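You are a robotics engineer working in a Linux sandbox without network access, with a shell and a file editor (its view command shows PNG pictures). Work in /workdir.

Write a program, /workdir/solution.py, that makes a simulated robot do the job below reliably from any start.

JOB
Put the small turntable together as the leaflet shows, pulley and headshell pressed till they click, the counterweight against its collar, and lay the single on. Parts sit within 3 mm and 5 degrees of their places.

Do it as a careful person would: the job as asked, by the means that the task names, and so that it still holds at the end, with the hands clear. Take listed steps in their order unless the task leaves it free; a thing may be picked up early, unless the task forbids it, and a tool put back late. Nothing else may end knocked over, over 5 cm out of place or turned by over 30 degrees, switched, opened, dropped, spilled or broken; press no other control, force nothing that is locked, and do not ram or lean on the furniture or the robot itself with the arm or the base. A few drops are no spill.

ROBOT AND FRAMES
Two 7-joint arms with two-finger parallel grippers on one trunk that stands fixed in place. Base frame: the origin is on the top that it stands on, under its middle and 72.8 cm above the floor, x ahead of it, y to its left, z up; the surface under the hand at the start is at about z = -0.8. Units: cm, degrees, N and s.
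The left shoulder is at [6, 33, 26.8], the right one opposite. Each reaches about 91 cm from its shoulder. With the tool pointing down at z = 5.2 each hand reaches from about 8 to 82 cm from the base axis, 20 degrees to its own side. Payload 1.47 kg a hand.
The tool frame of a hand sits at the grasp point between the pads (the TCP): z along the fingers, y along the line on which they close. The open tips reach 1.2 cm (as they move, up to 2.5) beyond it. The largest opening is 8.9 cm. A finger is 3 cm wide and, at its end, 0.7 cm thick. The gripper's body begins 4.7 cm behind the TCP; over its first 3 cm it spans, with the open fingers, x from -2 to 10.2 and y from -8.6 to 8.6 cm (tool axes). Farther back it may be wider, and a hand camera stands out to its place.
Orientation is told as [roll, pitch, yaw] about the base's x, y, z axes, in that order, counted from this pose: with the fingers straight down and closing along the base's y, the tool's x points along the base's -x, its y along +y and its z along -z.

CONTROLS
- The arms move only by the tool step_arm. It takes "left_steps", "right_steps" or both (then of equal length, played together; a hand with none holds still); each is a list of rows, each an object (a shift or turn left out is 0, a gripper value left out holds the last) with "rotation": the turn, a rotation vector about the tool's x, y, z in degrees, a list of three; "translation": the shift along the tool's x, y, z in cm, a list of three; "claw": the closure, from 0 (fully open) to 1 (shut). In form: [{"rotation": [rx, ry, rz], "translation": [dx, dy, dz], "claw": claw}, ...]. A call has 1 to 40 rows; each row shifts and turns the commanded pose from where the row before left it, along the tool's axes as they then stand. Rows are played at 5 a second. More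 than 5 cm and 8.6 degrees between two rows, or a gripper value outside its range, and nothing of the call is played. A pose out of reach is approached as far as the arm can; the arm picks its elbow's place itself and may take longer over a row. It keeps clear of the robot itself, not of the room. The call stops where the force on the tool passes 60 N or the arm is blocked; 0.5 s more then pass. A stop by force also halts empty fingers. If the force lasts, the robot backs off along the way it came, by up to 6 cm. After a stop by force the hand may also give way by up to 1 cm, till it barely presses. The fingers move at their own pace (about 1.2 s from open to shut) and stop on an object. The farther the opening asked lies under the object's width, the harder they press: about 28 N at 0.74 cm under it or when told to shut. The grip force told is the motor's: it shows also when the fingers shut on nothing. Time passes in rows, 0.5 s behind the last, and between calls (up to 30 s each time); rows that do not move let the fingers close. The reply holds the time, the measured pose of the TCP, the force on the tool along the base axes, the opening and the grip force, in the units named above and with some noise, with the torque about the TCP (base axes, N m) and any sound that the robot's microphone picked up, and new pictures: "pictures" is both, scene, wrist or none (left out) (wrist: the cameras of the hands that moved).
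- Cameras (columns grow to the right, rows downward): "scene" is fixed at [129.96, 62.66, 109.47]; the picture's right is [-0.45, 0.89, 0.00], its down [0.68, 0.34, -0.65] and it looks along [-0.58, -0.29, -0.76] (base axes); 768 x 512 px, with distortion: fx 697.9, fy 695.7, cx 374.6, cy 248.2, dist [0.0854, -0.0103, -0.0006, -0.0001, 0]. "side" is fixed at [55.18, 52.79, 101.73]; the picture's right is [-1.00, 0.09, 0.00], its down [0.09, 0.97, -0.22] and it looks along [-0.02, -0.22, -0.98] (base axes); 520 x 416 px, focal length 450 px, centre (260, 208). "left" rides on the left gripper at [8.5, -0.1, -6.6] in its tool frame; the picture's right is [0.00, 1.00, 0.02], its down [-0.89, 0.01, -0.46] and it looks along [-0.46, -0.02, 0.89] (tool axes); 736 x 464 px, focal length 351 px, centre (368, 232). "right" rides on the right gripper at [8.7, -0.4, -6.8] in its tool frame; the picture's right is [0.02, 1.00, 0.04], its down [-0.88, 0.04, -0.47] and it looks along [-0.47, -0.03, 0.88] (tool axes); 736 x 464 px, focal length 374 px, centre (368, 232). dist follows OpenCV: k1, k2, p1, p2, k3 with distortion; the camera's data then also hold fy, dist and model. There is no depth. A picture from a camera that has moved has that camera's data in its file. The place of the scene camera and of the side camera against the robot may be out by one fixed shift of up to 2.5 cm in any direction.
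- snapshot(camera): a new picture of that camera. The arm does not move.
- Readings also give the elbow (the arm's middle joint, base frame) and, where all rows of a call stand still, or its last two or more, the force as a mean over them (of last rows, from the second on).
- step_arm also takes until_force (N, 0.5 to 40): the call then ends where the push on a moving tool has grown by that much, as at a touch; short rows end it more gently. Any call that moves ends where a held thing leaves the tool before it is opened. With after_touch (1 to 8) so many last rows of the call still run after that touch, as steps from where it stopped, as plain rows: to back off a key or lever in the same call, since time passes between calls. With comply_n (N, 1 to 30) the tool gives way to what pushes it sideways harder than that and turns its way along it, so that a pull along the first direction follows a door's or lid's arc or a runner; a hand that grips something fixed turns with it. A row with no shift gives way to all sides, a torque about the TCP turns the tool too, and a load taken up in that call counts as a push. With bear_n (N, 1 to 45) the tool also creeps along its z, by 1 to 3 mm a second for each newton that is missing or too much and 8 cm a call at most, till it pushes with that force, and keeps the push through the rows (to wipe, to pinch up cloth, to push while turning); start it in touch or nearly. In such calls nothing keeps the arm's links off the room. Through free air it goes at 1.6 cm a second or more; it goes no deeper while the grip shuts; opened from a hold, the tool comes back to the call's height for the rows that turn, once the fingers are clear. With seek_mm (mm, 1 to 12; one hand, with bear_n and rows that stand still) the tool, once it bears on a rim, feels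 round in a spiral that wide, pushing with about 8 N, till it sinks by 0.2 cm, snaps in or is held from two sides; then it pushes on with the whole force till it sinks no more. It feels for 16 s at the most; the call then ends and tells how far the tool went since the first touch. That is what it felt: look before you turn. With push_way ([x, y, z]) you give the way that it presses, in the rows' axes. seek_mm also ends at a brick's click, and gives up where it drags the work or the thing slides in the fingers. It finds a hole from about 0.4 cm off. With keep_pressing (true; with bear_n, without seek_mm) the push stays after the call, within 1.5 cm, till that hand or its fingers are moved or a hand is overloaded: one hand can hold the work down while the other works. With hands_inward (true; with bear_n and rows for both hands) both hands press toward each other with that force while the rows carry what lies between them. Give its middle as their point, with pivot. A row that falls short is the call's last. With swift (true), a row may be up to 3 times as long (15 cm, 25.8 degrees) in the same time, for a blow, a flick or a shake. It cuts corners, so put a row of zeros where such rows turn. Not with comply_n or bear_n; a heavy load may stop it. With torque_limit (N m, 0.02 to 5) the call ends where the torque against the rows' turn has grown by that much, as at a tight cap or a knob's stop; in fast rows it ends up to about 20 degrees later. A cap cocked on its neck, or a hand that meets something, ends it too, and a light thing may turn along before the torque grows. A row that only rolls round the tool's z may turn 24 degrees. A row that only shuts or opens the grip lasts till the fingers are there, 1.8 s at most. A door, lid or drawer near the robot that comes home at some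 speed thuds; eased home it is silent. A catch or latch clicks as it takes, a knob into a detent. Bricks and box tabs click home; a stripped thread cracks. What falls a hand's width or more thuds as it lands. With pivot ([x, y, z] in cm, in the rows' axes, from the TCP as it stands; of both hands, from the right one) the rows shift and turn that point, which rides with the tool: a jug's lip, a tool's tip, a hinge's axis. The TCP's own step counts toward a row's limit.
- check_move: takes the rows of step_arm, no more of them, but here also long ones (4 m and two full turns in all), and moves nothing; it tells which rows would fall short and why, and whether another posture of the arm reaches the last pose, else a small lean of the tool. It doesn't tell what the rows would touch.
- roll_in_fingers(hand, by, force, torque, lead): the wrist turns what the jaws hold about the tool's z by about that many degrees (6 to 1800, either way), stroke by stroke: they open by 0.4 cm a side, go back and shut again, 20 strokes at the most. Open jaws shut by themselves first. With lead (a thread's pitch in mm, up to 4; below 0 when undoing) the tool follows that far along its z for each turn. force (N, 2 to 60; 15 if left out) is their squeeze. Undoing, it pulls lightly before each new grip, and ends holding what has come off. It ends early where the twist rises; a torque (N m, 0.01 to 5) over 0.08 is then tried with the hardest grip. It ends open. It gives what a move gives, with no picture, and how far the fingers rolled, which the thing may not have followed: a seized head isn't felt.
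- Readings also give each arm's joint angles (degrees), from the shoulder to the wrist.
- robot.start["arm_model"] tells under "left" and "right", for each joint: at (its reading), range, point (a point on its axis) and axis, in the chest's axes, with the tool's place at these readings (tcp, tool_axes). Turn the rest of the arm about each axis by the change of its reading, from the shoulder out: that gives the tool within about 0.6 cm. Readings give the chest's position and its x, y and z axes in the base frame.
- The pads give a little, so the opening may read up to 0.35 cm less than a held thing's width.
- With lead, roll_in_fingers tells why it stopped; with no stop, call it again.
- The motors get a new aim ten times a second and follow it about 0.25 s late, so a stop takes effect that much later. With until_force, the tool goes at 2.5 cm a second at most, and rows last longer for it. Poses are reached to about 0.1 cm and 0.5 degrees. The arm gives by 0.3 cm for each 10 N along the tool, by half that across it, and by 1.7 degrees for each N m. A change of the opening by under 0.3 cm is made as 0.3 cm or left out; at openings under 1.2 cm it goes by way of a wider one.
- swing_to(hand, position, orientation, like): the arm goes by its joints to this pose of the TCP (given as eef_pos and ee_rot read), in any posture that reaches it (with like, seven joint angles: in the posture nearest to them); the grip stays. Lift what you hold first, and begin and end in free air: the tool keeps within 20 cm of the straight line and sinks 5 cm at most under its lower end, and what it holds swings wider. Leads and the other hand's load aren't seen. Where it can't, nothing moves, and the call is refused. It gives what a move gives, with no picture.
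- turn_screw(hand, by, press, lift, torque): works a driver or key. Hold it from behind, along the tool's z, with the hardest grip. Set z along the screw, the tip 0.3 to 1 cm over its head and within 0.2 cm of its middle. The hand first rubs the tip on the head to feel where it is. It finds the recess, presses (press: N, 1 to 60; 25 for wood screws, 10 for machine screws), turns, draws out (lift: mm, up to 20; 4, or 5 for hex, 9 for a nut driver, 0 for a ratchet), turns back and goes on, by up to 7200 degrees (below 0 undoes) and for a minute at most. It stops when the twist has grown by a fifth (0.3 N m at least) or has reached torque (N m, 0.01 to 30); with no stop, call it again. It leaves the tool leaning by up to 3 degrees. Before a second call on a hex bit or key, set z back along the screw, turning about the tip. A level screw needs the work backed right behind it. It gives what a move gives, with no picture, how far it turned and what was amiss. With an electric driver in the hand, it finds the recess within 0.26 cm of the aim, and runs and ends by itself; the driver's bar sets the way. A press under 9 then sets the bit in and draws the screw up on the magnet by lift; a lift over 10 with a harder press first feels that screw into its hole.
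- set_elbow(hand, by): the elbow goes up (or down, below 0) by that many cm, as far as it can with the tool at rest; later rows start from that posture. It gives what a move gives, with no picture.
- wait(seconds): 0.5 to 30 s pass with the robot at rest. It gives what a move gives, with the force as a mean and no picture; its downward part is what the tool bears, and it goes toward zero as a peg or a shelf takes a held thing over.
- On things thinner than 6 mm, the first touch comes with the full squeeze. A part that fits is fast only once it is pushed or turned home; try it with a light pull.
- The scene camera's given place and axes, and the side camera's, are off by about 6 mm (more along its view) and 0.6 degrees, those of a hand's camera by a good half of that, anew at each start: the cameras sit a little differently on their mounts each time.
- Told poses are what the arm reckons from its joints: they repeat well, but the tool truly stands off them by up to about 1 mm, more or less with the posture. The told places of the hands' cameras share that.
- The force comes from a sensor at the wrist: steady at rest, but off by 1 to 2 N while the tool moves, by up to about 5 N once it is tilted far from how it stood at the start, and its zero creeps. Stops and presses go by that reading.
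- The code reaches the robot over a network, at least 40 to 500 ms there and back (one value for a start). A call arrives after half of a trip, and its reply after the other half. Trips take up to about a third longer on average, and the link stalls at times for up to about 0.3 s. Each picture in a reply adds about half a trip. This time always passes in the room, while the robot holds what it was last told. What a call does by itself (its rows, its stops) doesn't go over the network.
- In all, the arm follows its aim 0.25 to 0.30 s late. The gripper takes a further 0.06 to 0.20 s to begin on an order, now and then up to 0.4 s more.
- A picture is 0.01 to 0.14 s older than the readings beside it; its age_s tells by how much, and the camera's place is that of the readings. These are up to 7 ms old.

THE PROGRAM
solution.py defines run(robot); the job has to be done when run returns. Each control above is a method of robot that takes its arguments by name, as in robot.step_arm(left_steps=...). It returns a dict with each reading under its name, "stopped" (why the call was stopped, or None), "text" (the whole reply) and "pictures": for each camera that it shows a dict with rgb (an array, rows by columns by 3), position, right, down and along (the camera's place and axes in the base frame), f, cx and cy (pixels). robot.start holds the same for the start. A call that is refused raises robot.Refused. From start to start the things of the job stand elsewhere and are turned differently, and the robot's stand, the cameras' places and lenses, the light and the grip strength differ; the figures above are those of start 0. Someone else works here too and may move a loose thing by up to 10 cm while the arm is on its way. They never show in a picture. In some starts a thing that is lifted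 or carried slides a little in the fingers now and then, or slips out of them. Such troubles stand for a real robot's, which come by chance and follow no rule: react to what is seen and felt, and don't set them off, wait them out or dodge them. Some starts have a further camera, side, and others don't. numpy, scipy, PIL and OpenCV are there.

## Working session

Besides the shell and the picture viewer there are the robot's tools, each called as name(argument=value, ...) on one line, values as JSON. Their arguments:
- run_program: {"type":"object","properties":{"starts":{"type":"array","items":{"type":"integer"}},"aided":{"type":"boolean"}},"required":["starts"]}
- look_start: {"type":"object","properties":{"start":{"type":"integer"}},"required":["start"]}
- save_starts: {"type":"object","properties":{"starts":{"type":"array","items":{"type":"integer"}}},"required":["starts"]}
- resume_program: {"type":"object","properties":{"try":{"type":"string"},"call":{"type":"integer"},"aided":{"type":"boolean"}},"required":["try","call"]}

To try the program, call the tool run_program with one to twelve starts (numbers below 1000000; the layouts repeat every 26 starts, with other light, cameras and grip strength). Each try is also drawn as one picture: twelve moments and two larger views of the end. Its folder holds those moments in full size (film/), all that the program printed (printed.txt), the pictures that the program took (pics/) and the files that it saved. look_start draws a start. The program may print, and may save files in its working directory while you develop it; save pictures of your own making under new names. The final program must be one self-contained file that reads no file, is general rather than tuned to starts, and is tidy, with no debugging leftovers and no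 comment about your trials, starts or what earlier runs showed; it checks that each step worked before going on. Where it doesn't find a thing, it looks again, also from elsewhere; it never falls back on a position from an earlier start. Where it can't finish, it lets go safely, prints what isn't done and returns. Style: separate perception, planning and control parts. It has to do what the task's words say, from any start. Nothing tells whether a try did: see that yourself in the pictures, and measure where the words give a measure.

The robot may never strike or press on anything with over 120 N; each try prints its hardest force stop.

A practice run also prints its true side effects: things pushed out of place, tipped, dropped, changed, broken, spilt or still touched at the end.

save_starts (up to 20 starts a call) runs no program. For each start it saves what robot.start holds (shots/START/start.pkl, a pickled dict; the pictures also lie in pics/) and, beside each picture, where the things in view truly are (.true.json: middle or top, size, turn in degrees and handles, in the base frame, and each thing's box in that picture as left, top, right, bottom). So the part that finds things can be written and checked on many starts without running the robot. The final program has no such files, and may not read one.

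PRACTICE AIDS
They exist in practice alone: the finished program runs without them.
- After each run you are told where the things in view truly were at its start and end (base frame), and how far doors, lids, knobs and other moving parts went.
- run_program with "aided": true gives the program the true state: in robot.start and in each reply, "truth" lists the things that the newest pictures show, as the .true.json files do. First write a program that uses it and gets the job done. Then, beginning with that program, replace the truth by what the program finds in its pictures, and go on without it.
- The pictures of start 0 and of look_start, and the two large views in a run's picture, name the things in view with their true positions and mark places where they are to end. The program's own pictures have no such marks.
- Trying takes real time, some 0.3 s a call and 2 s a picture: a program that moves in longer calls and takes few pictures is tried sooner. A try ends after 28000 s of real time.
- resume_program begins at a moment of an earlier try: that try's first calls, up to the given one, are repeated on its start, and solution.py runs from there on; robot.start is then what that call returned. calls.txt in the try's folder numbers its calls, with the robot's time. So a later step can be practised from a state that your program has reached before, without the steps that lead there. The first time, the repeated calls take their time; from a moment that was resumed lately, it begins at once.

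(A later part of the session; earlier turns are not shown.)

```bash
cd /workdir && cat src/00_head.py src/10_solids.py src/12_models.py
```

```text
"""Assembles the small turntable in the order of its leaflet and lays the single on.

Lengths are in cm, angles in degrees, forces in N; poses are 4 x 4 matrices in the base frame.
The file has five parts: geometry, models, perception, planning and control.
"""

from contextlib import contextmanager, nullcontext, suppress
from copy import copy
from dataclasses import dataclass, field, replace
from functools import lru_cache
from itertools import combinations, product

import cv2
import numpy as np
from scipy.optimize import least_squares
from scipy.spatial.distance import cdist
from scipy.spatial.transform import Rotation

# ======================================================================================
# Geometry
# ======================================================================================

X, Y, Z = np.eye(3)


def unit(v):
    v = np.asarray(v, float)
    return v / np.maximum(np.linalg.norm(v, axis=-1, keepdims=True), 1e-12)


def pose(rotation=None, position=(0, 0, 0)):
    result = np.eye(4)
    if rotation is not None:
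        result[:3, :3] = rotation
    result[:3, 3] = position
    return result


def shift(vector):
    return pose(None, vector)


def rotation_of(vector):
    """Rotation matrix of a rotation vector in degrees."""
    return cv2.Rodrigues(np.radians(np.asarray(vector, float)))[0]


def vector_of(rotation):
    """Rotation vector in degrees of a rotation matrix or pose."""
    return Rotation.from_matrix(rotation[:3, :3]).as_rotvec(degrees=True)


def turn(axis, angle, about=(0, 0, 0)):
    rotation = rotation_of(unit(axis) * angle)
    return pose(rotation, about - rotation @ about)


def inverse(frame):
    return pose(frame[:3, :3].T, -frame[:3, :3].T @ frame[:3, 3])


def carry(frame, points):
    """Points given in a frame, expressed in that frame's parent."""
    return np.asarray(points, float) @ frame[:3, :3].T + frame[:3, 3]


def heading(vector):
    return np.degrees(np.arctan2(vector[1], vector[0]))


def toward(angle):
    return np.array([np.cos(np.radians(angle)), np.sin(np.radians(angle)), 0.0])


def wrapped(angle):
    return (angle + 180) % 360 - 180


def angle_between(a, b):
    return np.degrees(np.arccos(np.clip(unit(a) @ unit(b), -1, 1)))


def aligning(a, b, about=(0, 0, 0)):
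    """The shortest turn that takes direction a to direction b."""
    axis = np.cross(a, b)
    if np.linalg.norm(axis) < 1e-9:
        axis = np.cross(a, Y if abs(unit(a)[1]) < 0.9 else X)
    return turn(axis, angle_between(a, b), about)


def between(start, end, share):
    """The pose at a share of the straight way from start to end."""
    rotation = rotation_of(share * vector_of(end @ inverse(start))) @ start[:3, :3]
    return pose(rotation, start[:3, 3] + share * (end[:3, 3] - start[:3, 3]))


def separation(a, b):
    """Distance and angle between two poses."""
    return np.linalg.norm(a[:3, 3] - b[:3, 3]), np.linalg.norm(vector_of(inverse(a) @ b))


# ======================================================================================
# Models: the parts, their holders and the hand, made of blocks and rods
# ======================================================================================


class Solid:
    """A convex piece of a body. Its rim points each lie between two faces."""

    CREASE_WEIGHT = 0.25

    def __init__(self, frame, half, paint, bevel, traced):
        self.frame, self.unframe = frame, inverse(frame)
        self.half, self.paint, self.bevel, self.traced = np.array(half), paint, bevel, traced
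        self.reach = np.linalg.norm(self.half)
        self.rim = self.face_a = self.face_b = None

    def moved(self, frame):
        twin = copy(self)
        twin.frame, twin.unframe = frame @ self.frame, self.unframe @ inverse(frame)
        return twin

    def outline(self, eye):
        """Edge points seen from the eye, their outward normals and their weights."""
        sight = eye - self.rim
        sees_a = (sight * self.face_a).sum(1) > self.bevel
        sees_b = (sight * self.face_b).sum(1) > self.bevel
        seen = sees_a | sees_b
        crease = (sees_a & sees_b)[seen, None]
        face_a, face_b = self.face_a[seen], self.face_b[seen]
        normals = unit(np.cross(np.cross(face_a, face_b), sight[seen]))
        corner = unit(face_a + face_b)
        normals *= np.sign((normals * np.where(crease, face_a, corner)).sum(1))[:, None]
        points = self.rim[seen] + self.bevel * np.where(crease, corner, normals)
        return points, normals, np.where(crease[:, 0], self.CREASE_WEIGHT, 1.0)

    @staticmethod
    def _slab(start, rays, half):
        rays = np.where(np.abs(rays) < 1e-9, 1e-9, rays)
        a, b = (-half - start) / rays, (half - start) / rays
        return np.minimum(a, b), np.maximum(a, b)

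    @staticmethod
    def _spread(half_length):
        count = int(np.clip(half_length / 0.07, 2, 12 + 2 * half_length))
        return (2 * (np.arange(count) + 0.5) / count - 1) * half_length


class Block(Solid):
    def __init__(self, low, high, paint, bevel=0.0, traced=True, frame=None):
        low, high = np.minimum(low, high), np.maximum(low, high)
        frame = (np.eye(4) if frame is None else frame) @ shift((low + high) / 2)
        super().__init__(frame, (high - low) / 2, paint, bevel, traced)
        core, axes, rows = self.half - bevel, np.eye(3), []
        for along, sign_a, sign_b in product(range(3), (-1, 1), (-1, 1)):
            a, b = sign_a * axes[along - 2], sign_b * axes[along - 1]
            rows += [((a + b) * core + s * axes[along], a, b) for s in self._spread(core[along])]
        self.rim, self.face_a, self.face_b = np.array(rows).transpose(1, 0, 2)

    def entry(self, eye, rays):
        """How far along each ray the solid begins (infinite for a miss)."""
        near, far = self._slab(eye, rays, self.half)
        near, far = near.max(1), far.min(1)
        return np.where((near < far) & (near > 0), near, np.inf)

    def distance(self, points):
        over = np.abs(points) - self.half
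        return np.linalg.norm(np.maximum(over, 0), axis=1) + np.minimum(over.max(1), 0)


class Rod(Solid):
    def __init__(self, base, axis, span, radius, paint, bevel=0.04, traced=True):
        frame = shift(base + np.mean(span) * axis) @ aligning(Z, axis)
        super().__init__(frame, (radius, radius, (span[1] - span[0]) / 2), paint, bevel, traced)
        self.radius = radius
        angles = self._spread(np.pi * radius) / radius
        if radius > 0.5:
            angles = np.r_[angles, angles + np.pi / len(angles)]
        out = np.tile(np.c_[np.cos(angles), np.sin(angles), 0 * angles], (2, 1))
        cap = np.repeat([Z, -Z], len(angles), axis=0)
        self.rim, self.face_a, self.face_b = (out + cap) * (self.half - bevel), out, cap

    def outline(self, eye):
        points, normals, weights = super().outline(eye)
        away = np.hypot(*eye[:2])
        if away <= self.radius or self.half[2] < 0.1:
            return points, normals, weights
        spread = np.degrees(np.arccos(self.radius / away))
        heights = self._spread(self.half[2] - self.bevel)
        sides = np.repeat([toward(heading(eye) + s * spread) for s in (-1, 1)], len(heights), 0)
        flanks = sides * self.radius + np.outer(np.tile(heights, 2), Z)
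        return np.r_[points, flanks], np.r_[normals, sides], np.r_[weights, np.ones(len(sides))]

    def entry(self, eye, rays):
        near, far = self._slab(eye[2], rays[:, 2], self.half[2])
        a = np.maximum((rays[:, :2] ** 2).sum(1), 1e-12)
        b = rays[:, :2] @ eye[:2]
        square = b * b - a * (eye[:2] @ eye[:2] - self.radius ** 2)
        root = np.sqrt(np.maximum(square, 0))
        near, far = np.maximum(near, (-b - root) / a), np.minimum(far, (-b + root) / a)
        return np.where((square > 0) & (near < far) & (near > 0), near, np.inf)

    def distance(self, points):
        over = np.c_[np.hypot(points[:, 0], points[:, 1]), np.abs(points[:, 2])] - self.half[1:]
        return np.linalg.norm(np.maximum(over, 0), axis=1) + np.minimum(over.max(1), 0)


class Spot(Rod):
    """A round mark on a face: a label or the mouth of a hole."""

    def __init__(self, centre, normal, radius, paint):
        super().__init__(np.array(centre, float), normal, (0, 0.002 / radius), radius, paint, 0)

    def outline(self, eye):
        front = (self.face_b[:, 2] > 0) & (unit(eye)[2] > 0.2)
        points, out = self.rim[front], self.face_a[front]
        normals = unit(np.cross(np.cross(Z, out), eye - points))
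        return points, normals, np.ones(len(points))


@dataclass
class Body:
    """A rigid thing at a pose. While it is held, grip is the frame between the pads."""

    name: str
    solids: tuple
    frame: np.ndarray = field(default_factory=pose)
    grip: np.ndarray = None

    @property
    def position(self):
        return self.frame[:3, 3]

    @property
    def up(self):
        return self.frame[:3, 2]

    @property
    def middle(self):
        """The centre of its main solid."""
        return carry(self.frame, self.solids[0].frame[:3, 3])

    @property
    def pivot(self):
        """The frame in which it shifts and turns when it is fitted."""
        return shift(self.middle) if self.grip is None else self.grip

    @property
    def extent(self):
        """Half the length of its longest solid."""
        return max(solid.half.max() for solid in self.solids)

    @property
    def is_round(self):
        """Whether it looks the same however it is spun about its z."""
        return all(isinstance(solid, Rod) and np.abs(solid.frame[:2, 2:]).max() < 1e-6
                   for solid in self.solids)

    def at(self, frame):
        return Body(self.name, self.solids, frame, self.grip)

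    def distance(self, points):
        local = carry(inverse(self.frame), points)
        return np.min([s.distance(carry(s.unframe, local)) for s in self.solids], axis=0)


def apart_from(body, bodies):
    return [other for other in bodies if other.name != body.name]


def joined(bodies):
    """The bodies as one, with the first one's name and frame."""
    base = inverse(bodies[0].frame)
    solids = tuple(solid.moved(base @ body.frame) for body in bodies for solid in body.solids)
    return Body(bodies[0].name, solids, bodies[0].frame)


@lru_cache(maxsize=None)
def skin(solids):
    """Points spread over the surface of solids."""
    patches = []
    for solid in solids:
        spacing = np.clip(solid.reach / 5, 0.4, 1.3)
        counts = np.ceil(2 * solid.half / spacing).astype(int) + 1
        grid = np.array(list(product(*(np.linspace(-1, 1, n) for n in counts))))
        grid = grid[np.abs(grid).max(1) == 1]
        if isinstance(solid, Rod):
            grid[:, :2] = unit(grid[:, :2]) * np.abs(grid[:, :2]).max(1, keepdims=True)
        patches.append(carry(solid.frame, grid * solid.half))
    return np.concatenate(patches)


ORIGIN = np.zeros(3)

# Seats in the plinth's frame, whose origin lies under its middle.
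DECK = 4.2
BEARING = np.array([-3.5, 0.0, 5.6])
IDLER_POST = np.array([-6.91, -2.39, 5.9])
MOTOR = np.array([-8.77, -3.69, 5.6])
ARM_POST = np.array([9.5, 6.2, 6.8])
ARM_REST = np.array([9.5, -2.8, 0.0])

# The tone arm's frame: origin under its pivot, x along the tube toward the headshell.
TUBE = np.array([0.0, 0.0, 2.4])
COLLAR_FACE, STUB_END, TUBE_END, PLUG_END = -1.6, -4.0, 11.2, 12.0

# The hub's frame has its origin under its disc; the headshell's lies in its socket's mouth.
HUB_HEIGHT, SHAFT_LENGTH, SPINDLE_TOP = 1.6, 1.5, 3.7
PLATTER_HEIGHT = 1.0
HEADSHELL_FOOT, HEADSHELL_NOSE = -1.25, 4.16

# Holders in the board's frame, whose origin lies in the middle of its top.
BOARD_HALF, BOARD_HEIGHT = np.array([39.0, 15.0]), 0.9
PLATTER_STAND = np.array([-24.2, -3.8, 2.2])
SINGLE_STAND = np.array([25.8, -3.8, 2.5])
ARM_STAND = np.array([-36.2, -2.9, 2.6])
HUB_STAND = np.array([20.45, 11.2, 1.6])
CRADLE = np.array([-10.9, 11.2, 0.0])
STAND_RADIUS = 3.0


def post(top, radius, paint, foot=DECK, **options):
    return Rod(top, Z, (foot - top[2], 0), radius, paint, **options)


SOLIDS = {
    "plinth": (
        Block((-13, -9.5, 4.1), (13, 9.5, DECK), "cream"),
        Block((-13.5, -10, 0), (13.5, 10, 4.1), "wood", traced=False),
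        post(BEARING, 0.9, "brass"),
        Spot(BEARING, Z, 0.43, "hole"),
        post(IDLER_POST, 0.6, "steel"),
        Rod(IDLER_POST, Z, (-0.2, 1.1), 0.25, "steel", 0.12),
        post(MOTOR, 1.0, "black"),
        Rod(MOTOR, Z, (-0.2, 1.0), 0.2, "steel", 0.1),
        post(ARM_POST, 1.4, "black", DECK - 0.15, bevel=0.15),
        Rod(ARM_POST, Z, (-0.2, 1.9), 0.4, "steel", 0.15),
        Block(ARM_REST + (-0.5, -0.5, DECK), ARM_REST + (0.5, 0.5, 8.2), "black"),
        Block(ARM_REST + (-0.9, -0.5, 8.0), ARM_REST + (0.9, 0.5, 9.8), "black", traced=False),
    ),
    "pulley": (
        Rod(ORIGIN, Z, (0, 1.4), 0.7, "brass", 0.1),
        Spot(ORIGIN, -Z, 0.25, "hole"),
    ),
    "idler": (
        Rod(ORIGIN, Z, (0, 1.0), 1.5, "black", 0.08),
        Spot(Z, Z, 0.8, "white"),
        Spot(Z, Z, 0.26, "hole"),
    ),
    "hub": (
        Rod(ORIGIN, Z, (0, HUB_HEIGHT), 2.6, "steel", 0.08),
        Rod(ORIGIN, Z, (1.3, SPINDLE_TOP), 0.35, "steel", 0.2),
        Rod(ORIGIN, Z, (-SHAFT_LENGTH, 0.2), 0.4, "steel", 0.1),
    ),
    "platter": (
        Rod(ORIGIN, Z, (0, PLATTER_HEIGHT), 7.5, "teal", 0.08),
        Spot(PLATTER_HEIGHT * Z, Z, 0.38, "hole"),
    ),
    "tone arm": (
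        Rod(ORIGIN, Z, (0, 3.0), 1.1, "black", 0.1),
        Rod(TUBE, X, (0, TUBE_END), 0.4, "steel"),
        Rod(TUBE, X, (TUBE_END - 0.2, PLUG_END), 0.25, "brass", 0.1),
        Rod(TUBE, X, (COLLAR_FACE, 0), 0.6, "black"),
        Rod(TUBE, X, (STUB_END, 0), 0.35, "steel", 0.1),
    ),
    "counterweight": (
        Rod(ORIGIN, Z, (-0.8, 0.8), 1.2, "brass", 0.08),
        Spot(0.8 * Z, Z, 0.39, "hole"),
        Spot(-0.8 * Z, -Z, 0.39, "hole"),
    ),
    "headshell": (
        Block((1.0, -0.79, 0.07), (HEADSHELL_NOSE, 0.79, 0.33), "black"),
        Rod(ORIGIN, X, (0, 1.2), 0.55, "black"),
        Block((1.68, -0.7, HEADSHELL_FOOT), (3.88, 0.7, 0.07), "yellow", 0.05),
        Rod(np.array([3.0, 0.75, 0.22]), unit((0, 0.75, 0.16)), (0, 0.8), 0.11, "steel"),
        Rod(np.array([3.0, 1.5, 0.38]), unit((0, 0.6, 0.42)), (0, 0.75), 0.11, "steel"),
    ),
    "adaptor": (
        Rod(ORIGIN, Z, (0, 1.4), 1.85, "steel", 0.08),
        Spot(1.4 * Z, Z, 0.39, "hole"),
    ),
    "single": (
        Rod(ORIGIN, Z, (0, 0.18), 8.75, "black"),
        Spot(0.18 * Z, Z, 4.33, "orange"),
        Spot(0.18 * Z, Z, 1.9, "hole"),
    ),
    "board": (
        Block((*-BOARD_HALF + 0.4, -0.05), (*BOARD_HALF - 0.4, 0), "red"),
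        Block((*-BOARD_HALF, -BOARD_HEIGHT), (*BOARD_HALF, -0.06), "wood", traced=False),
        post(PLATTER_STAND, STAND_RADIUS, "wood", 0, traced=False),
        Rod(PLATTER_STAND, Z, (0, 0.8), 0.3, "wood", traced=False),
        post(SINGLE_STAND, STAND_RADIUS, "wood", 0, traced=False),
        Rod(SINGLE_STAND, Z, (0, 0.6), 1.8, "wood"),
        post(ARM_STAND, 1.4, "wood", 0),
        Rod(ARM_STAND, Z, (0, 1.9), 0.4, "wood", traced=False),
        Block(ARM_STAND + (-0.9, 8.3, -2.6), ARM_STAND + (0.9, 9.3, 3.0), "wood", traced=False),
        post(HUB_STAND, 1.3, "wood", 0),
        Block(CRADLE + (-1.5, -1.1, 0), CRADLE + (-1.1, 1.1, 0.55), "wood"),
        Block(CRADLE + (1.1, -1.1, 0), CRADLE + (1.5, 1.1, 0.55), "wood"),
    ),
    "table": (Block((-52, -19, -5), (52, 28, -BOARD_HEIGHT), "wood", traced=False),),
    "anything": (Block((-40, -16, 0), (40, 22, 11), "white", traced=False),),
    "leaflet": (Block((-45, -12, 0), (40, 0, 30), "white", traced=False,
                      frame=shift((0, -17, -BOARD_HEIGHT)) @ turn(X, 24)),
                Block((-45, -45, 0), (40, -29, 26), "white", traced=False)),
}


def model(name, frame):
    return Body(name, SOLIDS[name], frame)


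class Scene:
    """What is known of the things: their poses, and which parts are on the plinth."""

    def __init__(self):
        self.bodies, self.last_seen, self.assembled = {}, {}, ["plinth"]

    def __getitem__(self, name):
        return self.bodies[name]

    def __contains__(self, name):
        return name in self.bodies

    def put(self, *bodies):
        for body in bodies:
            self.bodies[body.name], self.last_seen[body.name] = body, body.middle
            if body.name == "board":
                self.put(model("table", body.frame))

    def forget(self, name):
        self.bodies.pop(name, None)

    def others(self, *names):
        return [body for name, body in self.bodies.items() if name not in names]

    def assembly(self):
        return joined([self[name] for name in self.assembled])

    def move_assembly(self, frame):
        change = frame @ inverse(self["plinth"].frame)
        self.put(*(self[name].at(change @ self[name].frame) for name in self.assembled))


MAX_OPENING = 8.89


def tip_reach(opening):
    """How far the fingertips stand beyond the TCP; they swing on 5.5 cm links."""
    return np.sqrt(5.5 ** 2 - (opening / 2 - 0.9) ** 2) - 3.0


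@lru_cache(maxsize=None)
def hand_solids(opening):
    """The fingers (first six), then the knuckles, housing and camera, in the tool frame."""
    pad, tip = opening / 2, tip_reach(opening)
    knuckle = np.interp(opening, (0, 2.2, 5.3, MAX_OPENING), (5.1, 6.15, 7.5, 8.6))
    knuckle_z = np.interp(opening, (0, 2.2, 5.3, MAX_OPENING), (-4.0, -4.3, -5.1, -6.5))
    pieces = [((-1.5, pad, tip - 3.9), (1.5, pad + 0.65, tip)),
              ((-1.0, pad + 0.6, tip - 3.9), (1.0, pad + 1.35, tip - 1.15)),
              ((-1.7, pad + 0.3, -5.0), (1.7, pad + 1.8, tip - 3.9)),
              ((-1.5, pad + 1.5, -6.0), (1.5, pad + 3.0, tip - 5.4)),
              ((-1.0, 3.0, -8.0), (1.0, knuckle, knuckle_z))]
    boxes = [(np.multiply(low, (1, side, 1)), np.multiply(high, (1, side, 1)))
             for low, high in pieces for side in (-1, 1)]
    boxes += [((-2.4, -5.15, -15), (3.9, 5.15, -4.7)), ((-5.8, -2.2, -15), (-2.0, 2.2, -7.8)),
              ((6.8, -2.6, -10.5), (12.0, 2.6, -5.6)), ((3.5, -1.0, -13), (8.0, 1.0, -9.0))]
    return tuple(Block(low, high, "black", traced=False) for low, high in boxes)
```

```bash
cd /workdir && cat src/20_vision.py src/30_search.py src/32_parts.py
```

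```text
# ======================================================================================
# Perception: pictures, and fitting the models' edges to them
# ======================================================================================


class Mount:
    """What is learnt of a camera: the error of its told place, and the hues it gives the deck."""

    def __init__(self):
        self.correction, self.deck = np.eye(4), None


class View:
    """One picture with its camera, and the fingers that stand in it."""

    def __init__(self, picture, mount, fingers=()):
        self.rgb = np.ascontiguousarray(picture["rgb"][..., :3], np.uint8)
        self.smooth = cv2.GaussianBlur(self.rgb.astype(np.float32), (0, 0), 0.7)
        axes = np.column_stack([picture[key] for key in ("right", "down", "along")])
        self.told = pose(Rotation.from_matrix(axes).as_matrix(), picture["position"])
        self.focal = np.array([picture["f"], picture.get("fy", picture["f"])])
        self.centre = np.array([picture["cx"], picture["cy"]]) - 0.5
        self.distortion = picture.get("dist")
        self.size = np.array(self.rgb.shape[1::-1])
        self.mount, self.fingers = mount, list(fingers)
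        self.maps = None

    @property
    def frame(self):
        return self.told @ self.mount.correction

    @property
    def eye(self):
        return self.frame[:3, 3]

    def project(self, points):
        local = carry(inverse(self.frame), points)
        flat = np.clip(local[..., :2] / np.maximum(local[..., 2:], 1e-3), -3, 3)
        if self.distortion is not None:
            k1, k2, p1, p2, k3 = self.distortion
            x, y = flat[..., :1], flat[..., 1:]
            r2 = np.minimum(x * x + y * y, 1.5)
            flat = flat * (1 + r2 * (k1 + r2 * (k2 + r2 * k3)) + 2 * (p1 * y + p2 * x))
            flat = flat + r2 * np.array([p2, p1])
        return flat * self.focal + self.centre

    def shows(self, pixels, border=3):
        return np.all((pixels >= border) & (pixels <= self.size - 1 - border), axis=-1)

    def scale(self, point):
        """Pixels per cm at a point."""
        return self.focal[0] / np.linalg.norm(point - self.eye)


def sample(image, pixels):
    """The image's values at a two-dimensional array of pixel positions."""
    return cv2.remap(image, pixels.astype(np.float32), None, cv2.INTER_LINEAR,
                     borderMode=cv2.BORDER_REPLICATE)


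def cast(eye, rays, bodies):
    """For unit rays from the eye: the distance to the first solid met, and its paint."""
    depth, paint = np.full(len(rays), np.inf), np.full(len(rays), "", "U8")
    axis = unit(rays.sum(0))
    spread = np.arccos(np.clip((rays @ axis).min(initial=1), -1, 1))
    for body in bodies:
        for solid in body.solids:
            frame = body.frame @ solid.frame
            offset = frame[:3, 3] - eye
            away = np.sqrt(offset @ offset)
            if away > solid.reach:
                if offset @ axis < away * np.cos(min(spread + np.arcsin(solid.reach / away), 3)):
                    continue
            hit = solid.entry(-offset @ frame[:3, :3], rays @ frame[:3, :3])
            nearer = hit < depth
            depth[nearer], paint[nearer] = hit[nearer], solid.paint
    return depth, paint


def visible_edges(body, eye, others=()):
    """The body's edge points that can show from the eye, with normals and weights."""
    pieces, others = [], apart_from(body, others)
    for solid in body.solids:
        if solid.traced:
            frame = body.frame @ solid.frame
            points, normals, weights = solid.outline(carry(inverse(frame), eye))
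            pieces.append((carry(frame, points), normals @ frame[:3, :3].T, weights,
                           np.full(len(points), solid.paint, "U8"),
                           np.full((len(points), 1), 0.02 + 0.45 * solid.bevel)))
    points, normals, weights, paints, nudges = map(np.concatenate, zip(*pieces))
    away = np.linalg.norm(points - eye, axis=1)
    rays = unit(points + nudges * normals - eye)
    depth, behind = cast(eye, rays, [body, *others])
    keep = (depth > away - 0.12) & ~((paints == "black") & (behind == "black"))
    for side in (-0.12, 0.12) if others else ():
        keep &= cast(eye, unit(points + side * normals - eye), others)[0] > away - 0.5
    return points[keep], normals[keep], weights[keep]


@dataclass
class EdgeMatch:
    """Model edge points of one view and how far off (px) the picture's edges lie."""

    points: np.ndarray
    slopes: np.ndarray
    weights: np.ndarray
    offsets: np.ndarray
    clarity: np.ndarray


def match_edges(view, edges, reach):
    """Looks along each edge point's normal, within reach (px), for the picture's edge."""
    points, normals, weights = edges
    inside = view.shows(view.project(points))
    points, normals, weights = points[inside], normals[inside], weights[inside]
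    if len(points) < 4:
        return None
    pixels = view.project(points)
    jacobian = np.stack([view.project(points + 0.01 * axis) - pixels for axis in (X, Y, Z)], 2)
    along = unit(np.einsum("nij,nj->ni", jacobian, np.cross(normals, points - view.eye)))
    across = along[:, ::-1] * (1, -1)
    steps = np.arange(-reach - 1.5, reach + 1.51, 0.5)
    line = pixels[:, None] + steps[:, None] * across[:, None]
    left, middle, right = (sample(view.smooth, line + s * along[:, None]) for s in (-1, 0, 1))
    profile = (left + middle + right) / 3
    strength = np.linalg.norm(profile[:, 2:] - profile[:, :-2], axis=2)
    sideways = np.linalg.norm(right - left, axis=2)[:, 2:-2] / 2
    before, here, after = strength[:, :-2], strength[:, 1:-1], strength[:, 2:]
    clear = np.maximum(here - 1.5 * sideways - 2.0, 0)
    clear = clear / (clear + 6) * ((here >= before) & (here > after))
    rows = np.arange(len(points))
    best = rows, np.argmax(clear * np.exp(-0.7 * (steps[2:-2] / reach) ** 2), axis=1)
    bend = np.minimum(before[best] - 2 * here[best] + after[best], -1e-6)
    offsets = steps[2:-2][best[1]] + np.clip(0.25 * (before[best] - after[best]) / bend, -0.3, 0.3)
    slopes = np.einsum("ni,nij->nj", across, jacobian) / 0.01
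    return EdgeMatch(points, slopes, weights, offsets, clear[best])


def twist_rows(match, frame):
    """How the edge offsets answer to a shift (cm) and turn (degrees) in a frame's axes."""
    moments = np.radians(np.cross(match.points - frame[:3, 3], match.slopes))
    return np.c_[match.slopes @ frame[:3, :3], moments @ frame[:3, :3]]


def twisted(twist):
    return pose(rotation_of(twist[3:]), twist[:3])


def robust_step(rows, offsets, weights, freedom, so_far, tolerance):
    """The least-squares step that discounts outliers; freedom is each unknown's spread."""
    stiffness = 1 / np.maximum(freedom, 1e-4) ** 2
    step = np.zeros(rows.shape[1])
    for width in (3, 2, 1, 1):
        trust = weights / (1 + ((offsets - rows @ step) / (width * tolerance)) ** 2) ** 2
        weighted = rows.T * (trust / (4 * tolerance ** 2))
        step = np.linalg.solve(weighted @ rows + np.diag(stiffness),
                               weighted @ offsets - stiffness * so_far)
    return step


FREE = (1, 1, 1, 15, 15, 15)
LEVEL = (1, 1, 1, 0, 0, 15)
RESTING = (1, 1, 0.03, 0, 0, 15)
SLIDING = (1.5, 1.5, 0, 0, 0, 7)
SURE, LIKELY = 0.6, 0.42
NEAR, FAR = (5, 3, 2, 1.5), (20, 14, 9, 5, 3, 2, 1.5)


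def nudged(body, twist):
    return body.at(body.pivot @ twisted(twist) @ inverse(body.pivot) @ body.frame)


def fit(body, views, freedom, others=(), reaches=NEAR):
    """Moves the body till its edges lie on the pictures'.

    Freedom tells how far it may shift along and turn about the axes of its pivot.
    """
    first, twist = body, np.zeros(6)
    for reach in reaches:
        matches = [match_edges(view, visible_edges(body, view.eye, [*others, *view.fingers]), reach)
                   for view in views]
        matches = [match for match in matches if match]
        if not matches:
            break
        moved = first.pivot @ shift(twist[:3])
        twist += robust_step(np.concatenate([twist_rows(m, moved) for m in matches]),
                             np.concatenate([m.offsets for m in matches]),
                             np.concatenate([m.weights * m.clarity for m in matches]),
                             np.array(freedom, float), twist, reach / 3)
        body = nudged(first, twist)
    if body.is_round:
        return body.at(pose((aligning(first.up, body.up) @ first.frame)[:3, :3], body.position))
    return body


def edge_support(body, views, others=(), tolerance=1.0):
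    """The share of the body's visible edges that the pictures confirm."""
    found = total = 0.0
    for view in views:
        match = match_edges(view, visible_edges(body, view.eye, [*others, *view.fingers]), 2)
        if match:
            close = np.exp(-0.5 * (match.offsets / tolerance) ** 2)
            found += match.weights @ (np.minimum(match.clarity / 0.4, 1) * close)
            total += match.weights.sum()
    return found / (total + 3)


def best_fit(body, views, freedom, others):
    """The better of a fit that looks near and one that looks far, and its support."""
    near, far = (fit(body, views, freedom, others, reaches) for reaches in (NEAR, FAR))
    near_support, far_support = (edge_support(b, views, others) for b in (near, far))
    return (far, far_support) if far_support > near_support + 0.03 else (near, near_support)


def wide_fit(body, views, freedom, others):
    """Like best_fit; where that finds little, it also sets out from poses round about."""
    best = best_fit(body, views, freedom, others)
    for amount, twist in product((-1.5, 1.5, -3, 3), np.diag(freedom)):
        if best[1] < SURE and (twist > (0.2, 0.2, 0.2, 1.5, 1.5, 1.5)).any():
            trial = best_fit(nudged(body, amount * twist), views, freedom, others)
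            best = trial if trial[1] > best[1] + 0.05 else best
    return best


def calibrate_by_texture(views):
    """Corrects the views' shared mount so that the rays to matched spots meet."""
    sift, matcher = cv2.SIFT_create(1500, contrastThreshold=0.02), cv2.BFMatcher()
    spots = [sift.detectAndCompute(cv2.cvtColor(v.rgb, cv2.COLOR_RGB2GRAY), None) for v in views]
    pairs = np.array([(i, j, *spots[i][0][best.queryIdx].pt, *spots[j][0][best.trainIdx].pt)
                      for i, j in combinations(range(len(views)), 2)
                      if min(len(spots[i][0]), len(spots[j][0])) > 1
                      for best, second in matcher.knnMatch(spots[i][1], spots[j][1], k=2)
                      if best.distance < 0.7 * second.distance]).reshape(-1, 6)
    told = np.array([view.told for view in views])

    def misses(twist, pairs):
        frames, ends = told @ twisted(twist), []
        for index, pixels in ((pairs[:, 0], pairs[:, 2:4]), (pairs[:, 1], pairs[:, 4:])):
            frame = frames[index.astype(int)]
            local = np.c_[(pixels - 0.25 - views[0].centre) / views[0].focal, np.ones(len(pairs))]
            ends.append((frame[:, :3, 3], np.einsum("nij,nj->ni", frame[:, :3, :3], unit(local))))
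        (eye_a, a), (eye_b, b) = ends
        base = eye_b - eye_a
        lever = np.sqrt((np.cross(a, base) ** 2 + np.cross(b, base) ** 2).sum(1) + 1e-9)
        return np.r_[views[0].focal[0] * (np.cross(a, b) * base).sum(1) / lever, twist]

    moved = np.linalg.norm(pairs[:, 2:4] - pairs[:, 4:], axis=1) > 3
    pairs = pairs[moved & (np.abs(misses(np.zeros(6), pairs)[:-6]) < 15)]
    twist = np.zeros(6)
    for loss, width in (("soft_l1", 1.0), ("cauchy", 0.5)):
        twist = least_squares(misses, twist, args=(pairs,), loss=loss, f_scale=width).x
    views[0].mount.correction = twisted(twist)


def calibrate_by_edges(views, bodies, freedom, reaches=(3, 2, 1.5, 1.5), others=()):
    """Fits the views' shared mount and the bodies together; returns the moved bodies."""
    mount, bodies = views[0].mount, list(bodies)
    spreads = np.r_[np.ones(6), np.tile(freedom, len(bodies))]
    total = np.zeros(len(spreads))
    for reach in reaches:
        rows, offsets, weights = [], [], []
        for view, (index, body) in product(views, enumerate(bodies, 1)):
            around = [b for b in bodies if b is not body] + [*others, *view.fingers]
            match = match_edges(view, visible_edges(body, view.eye, around), reach)
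            if match:
                block = np.zeros((len(match.points), len(spreads)))
                block[:, :6] = -twist_rows(match, view.frame)
                block[:, 6 * index:6 * index + 6] = twist_rows(match, shift(body.middle))
                rows.append(block)
                offsets.append(match.offsets)
                weights.append(match.weights * match.clarity)
        if not rows:
            break
        step = robust_step(*map(np.concatenate, (rows, offsets, weights)), spreads, total, reach / 3)
        total += step
        mount.correction = mount.correction @ twisted(step[:6])
        bodies = [nudged(body, twist) for body, twist in zip(bodies, step[6:].reshape(-1, 6))]
    return bodies


# ======================================================================================
# Perception: finding things
# ======================================================================================

COLOURS = {"red": (128, 68, 59), "cream": (217, 199, 165), "teal": (74, 143, 129),
           "orange": (212, 102, 66), "black": (56, 48, 43), "wood": (200, 156, 106),
           "brass": (170, 115, 40), "steel": (160, 140, 120), "hole": (40, 32, 25)}


def hues(rgb):
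    """Red against green, green against blue, and brightness, on a log scale."""
    return (np.log(rgb + 15) @ [[1, 0, 0.2], [-1, 0.5, 0.2], [0, -0.5, 0.1]]).astype(np.float32)


def level_grid(centre, half, spacing):
    steps = np.arange(-round(half / spacing), round(half / spacing) + 1) * spacing
    return centre + steps[None, :, None] * X + steps[:, None, None] * Y


def top_view(views, grid):
    """The colours that the views show at the points of a grid."""
    total, count = np.full(grid.shape, 1.2), np.full((*grid.shape[:2], 1), 0.01)
    for view in views:
        pixels = view.project(grid)
        seen = view.shows(pixels)[..., None]
        total, count = total + seen * sample(view.smooth, pixels), count + seen
    return total / count


def match_from_above(body, height, views, centre, reach, spacing, yaws):
    """The level pose at which a large body's colours, at a height, fit the views best."""
    top = body.solids[0]
    grid = level_grid(ORIGIN, top.reach + 2, spacing)
    _, paints = cast(1000 * Z, unit(grid.reshape(-1, 3) - 1000 * Z), [body.at(pose())])
    ground = COLOURS["wood" if top.paint == "red" else "red"]
    pattern = hues(np.array([COLOURS.get(p, ground) for p in paints]).reshape(grid.shape))
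    margin = np.ones((2 * round(1.5 / spacing) + 1,) * 2)
    mask = cv2.dilate((paints != "").reshape(grid.shape[:2]).astype(np.uint8), margin)
    field_grid = level_grid(centre + height * Z, reach + top.reach, spacing)
    seen, middle, best = hues(top_view(views, field_grid)), len(grid) // 2, (None, -1.0)
    for yaw in yaws:
        spin = cv2.getRotationMatrix2D((middle, middle), -float(yaw), 1)
        turned, turned_mask = (cv2.warpAffine(image, spin, mask.shape, flags=cv2.INTER_NEAREST)
                               for image in (pattern, mask))
        scores = cv2.matchTemplate(seen, turned, cv2.TM_CCOEFF_NORMED, mask=turned_mask)
        scores = np.where(np.abs(scores) <= 1, scores, 0)
        row, column = np.unravel_index(scores.argmax(), scores.shape)
        if scores[row, column] > best[1]:
            x, y, _ = field_grid[row + middle, column + middle]
            best = body.at(shift((x, y, centre[2])) @ turn(Z, yaw)), scores[row, column]
    return best


def find_board(views, centre, reach):
    """The board, told by its colour and by the discs and the deck that it carries."""
    deck = Body("deck", (Block((-9, -10, 0), (7, 2, 0.5), "cream"),))
    laden = joined([model("board", pose()), model("platter", shift(PLATTER_STAND)),
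                    model("single", shift(SINGLE_STAND)), deck])
    found, _ = match_from_above(laden, 3, views, centre, reach, 1.5, range(0, 360, 8))
    yaws = heading(found.frame[:3, 0]) + np.arange(-7, 8)
    found, score = match_from_above(laden, 3, views, found.position, 8, 0.6, yaws)
    return model("board", found.frame), score


DIRECTIONS = 8


def edge_maps(view):
    """For each edge direction, how clearly such an edge lies at or next to each pixel."""
    if view.maps is None:
        dx, dy = (cv2.Sobel(view.smooth, cv2.CV_32F, *order, scale=1 / 8)
                  for order in ((1, 0), (0, 1)))
        xx, xy, yy = (np.einsum("ijk,ijk->ij", a, b) for a, b in ((dx, dx), (dx, dy), (dy, dy)))
        grain = max(2.0, 2 * np.sqrt(np.percentile(xx + yy, 30)))
        maps = []
        for x, y, _ in (toward(180 * k / DIRECTIONS).tolist() for k in range(DIRECTIONS)):
            across = np.sqrt(np.abs(x * x * xx + 2 * x * y * xy + y * y * yy))
            clear = across - 1.5 * np.sqrt(np.abs(xx + yy - across ** 2)) - grain
            for side in (-1, 1):
                step = np.array([[1, 0, side * x], [0, 1, side * y]])
                clear *= across >= cv2.warpAffine(across, step, across.shape[::-1])
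            clear = (255 * np.sqrt(np.clip(clear / 8, 0, 1))).astype(np.uint8)
            maps.append(cv2.GaussianBlur(cv2.dilate(clear, np.ones((3, 3))), (0, 0), 0.8))
        view.maps = np.array(maps)
    return view.maps


def floor_under(points, bodies):
    """The height and the paint of whatever lies under each point."""
    eye = points.mean(0) + 2000 * Z
    rays = unit(points - eye)
    depth, paints = cast(eye, rays, bodies)
    return eye[2] + np.minimum(depth, 2100) * rays[:, 2], paints


def ramp(value, none, full):
    return np.clip((value - none) / (full - none), 0, 1)


def likeness(paint, rgb, deck):
    """How much colours look like a paint, in a camera that shows the deck with the given hues."""
    red, yellow, light = np.moveaxis(hues(rgb) - np.float32(deck), -1, 0)
    if paint == "brass":
        return ramp(yellow, 0.08, 0.2)
    if paint == "teal":
        return ramp(red, -0.15, -0.35)
    grey = ramp(red + 1.5 * yellow, 0.27, 0.1) * ramp(red, -0.4, -0.25) * ramp(light, -0.5, -0.35)
    grey *= ramp(np.abs(red) + np.abs(yellow) + np.abs(light), -0.03, 0.12)
    if paint == "black":
        glare = 0.3 * grey
        return np.maximum(ramp(light, -0.22, -0.36) * ramp(red, 0.3, 0.15), glare)
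    return grey


def in_sight(view, points, border=3):
    clear = np.isinf(cast(view.eye, unit(points - view.eye), view.fingers)[0])
    return clear & view.shows(view.project(points), border)


def likely_spots(name, views, known, centre, reach, count):
    """Places near the centre where all views show a patch of the part's paint and size."""
    body = laid(name, ATTITUDES[name][0][0], ORIGIN, 0)
    radius = np.sort(body.solids[0].half)[1:].mean()
    grid = level_grid(centre, reach, 0.6)
    points = grid.reshape(-1, 3)
    floors, paints = floor_under(points, known)
    points[:, 2] = floors + body.middle[2]
    alike = (paints == body.solids[0].paint).reshape(grid.shape[:2]).astype(np.float32)
    unexplained = cv2.blur(alike, (5, 5)).ravel() < 0.15
    total, seen = np.zeros(len(points)), np.full(len(points), 0.7)
    for view in views:
        paint = likeness(body.solids[0].paint, view.smooth, view.mount.deck)
        size = radius * view.focal[0] / (view.eye[2] - centre[2])
        inner, outer = (cv2.blur(paint, (int(share * size) | 1,) * 2) for share in (1.8, 4.5))
        shown = in_sight(view, points)
        total += shown * sample(inner - 0.9 * outer, view.project(grid)).ravel()
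        seen += shown
    scores, spots = total / seen * unexplained * (paints != ""), []
    while len(spots) < count and scores.max() > 0.05:
        spots.append(points[scores.argmax()])
        scores[np.linalg.norm((points - spots[-1])[:, :2], axis=1) < 1.2 + radius] = 0
    return spots


def slide_over(body, views, reach):
    """Slides the body sideways to where the pictures have most edges along its own."""
    offsets = level_grid(ORIGIN, reach, 0.2).reshape(-1, 3)
    found, total = np.zeros(len(offsets)), 10.0
    for view in views:
        points, normals, weights = visible_edges(body, view.eye)
        chosen = slice(None, None, 1 + len(points) // 60)
        points, normals, weights = points[chosen], normals[chosen], weights[chosen]
        pixels = view.project(points)
        along = view.project(points + 0.01 * unit(np.cross(normals, points - view.eye))) - pixels
        layers = np.rint((heading(along.T) + 90) * DIRECTIONS / 180).astype(int) % DIRECTIONS
        moves = view.project(body.middle + offsets) - view.project(body.middle)
        places = np.clip(np.rint(pixels + moves[:, None]), 0, view.size - 1).astype(int)
        found += edge_maps(view)[layers, places[..., 1], places[..., 0]] @ weights / 255
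        total += weights.sum()
    return found.max() / total, body.at(shift(offsets[found.argmax()]) @ body.frame)


def nearest_views(views, point, count=4):
    showing = [view for view in views if in_sight(view, np.array([point]), 15)[0]]
    return sorted(showing, key=lambda view: -view.scale(point))[:count]


def core(body):
    """Points well inside the body's main solid."""
    solid = body.solids[0]
    return carry(body.frame @ solid.frame, list(product((-0.6, 0, 0.6), repeat=3)) * solid.half)


def main_colours(body, view, others=()):
    """The colours that a view shows where the body's main paint should be."""
    solid, points = body.solids[0], core(body)
    rays, pixels = unit(points - view.eye), view.project(points)
    depth, paints = cast(view.eye, rays, [body])
    cover, _ = cast(view.eye, rays, apart_from(body, [*others, *view.fingers]))
    shown = (paints == solid.paint) & (depth < cover)
    return sample(view.smooth, pixels[None])[0][shown & view.shows(pixels)]


def belief(body, views, others):
    """How well the views confirm the body at its pose, by its edges and its paint."""
    paint = np.concatenate([likeness(body.solids[0].paint, main_colours(body, view, others),
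                                     view.mount.deck) for view in views])
    return edge_support(body, views, others) * ramp(paint.sum() / len(views), 0, 6)


def lowest(body):
    return carry(body.frame, skin(body.solids))[:, 2].min()


def laid(name, rotation, spot, floor):
    """The part in an attitude with its middle over a spot and its lowest point on the floor."""
    body = model(name, rotation)
    return body.at(shift((*(spot - body.middle)[:2], floor - lowest(body))) @ rotation)


def attitudes(tilts, step=15, axis=Y):
    return [turn(Z, yaw) @ turn(axis, tilt) for tilt in tilts for yaw in range(0, 360, step)]


# The attitudes in which each part can lie, the likelier ones first.
ATTITUDES = {
    "pulley": ([pose(), turn(X, 180)], attitudes([90], 30)),
    "idler": ([pose()], attitudes([22], 45), attitudes([90])),
    "hub": ([pose()], attitudes([34, 60, 90, 137], 20)),
    "adaptor": ([pose()], attitudes([20], 45), attitudes([90])),
    "counterweight": (attitudes([90])[:12], [pose()]),
    "headshell": (attitudes([0]), attitudes([90, -60, 165], axis=X)),
    "tone arm": (attitudes([0, 10], 4), attitudes([90, -90], 4, X)),
}


def squared(body, views, known):
    """A loose part that seems nearly square to the floor, fitted as resting on it."""
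    for square in (Z, -Z, body.up * (1, 1, 0)):
        if angle_between(body.up, square) < 22 / max(body.extent, 2):
            body = body.at(aligning(body.up, square, body.middle) @ body.frame)
            sunk = np.median(floor_under(core(body), apart_from(body, known))[0]) - lowest(body)
            if -0.25 < sunk < 0.9:
                body = body.at(shift(sunk * Z) @ body.frame)
                return fit(body, views, RESTING, known, (3, 2, 1.5))
            return fit(body, views, LEVEL, known, (2, 1.5))
    return body


def rests(body, known):
    """Whether the body touches something known without lying inside it."""
    outer, inner = (np.min([other.distance(points) for other in known], axis=0)
                    for points in (carry(body.frame, skin(body.solids)), core(body)))
    return outer.min() < 0.6 and np.mean(inner < 0) < 0.2


def find_small_part(name, views, known, centre, reach):
    """The part at the pose that the views confirm best; None if none is likely."""
    spots = likely_spots(name, views, known, centre, reach, 10)
    trials = sorted(product(range(len(spots)), range(len(ATTITUDES[name]))), key=sum)
    best, best_belief, best_spot = None, LIKELY, None
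    for index, tier in trials:
        spot, near = spots[index], nearest_views(views, spots[index])
        if len(near) < 2 or (best_belief > SURE and index != best_spot):
            continue
        floors, _ = floor_under(level_grid(spot, 1.5, 0.75).reshape(-1, 3), known)
        levels, counts = np.unique(floors.round(1), return_counts=True)
        guesses = [slide_over(laid(name, attitude, spot, floor), near, 1.8)
                   for attitude in ATTITUDES[name][tier] for floor in levels[counts > 5]]
        for score, guess in sorted(guesses, key=lambda pair: -pair[0])[:3]:
            if score > 0.2:
                body = squared(fit(guess, near, FREE, known, (4, 3, 3, 2, 1.5)), near, known)
                plausible = rests(body, known) and len(nearest_views(near, body.middle)) > 1
                trust = belief(body, near, known) * plausible * 0.9 ** tier
                if trust > best_belief:
                    best, best_belief, best_spot = body, trust, index
    return best
```

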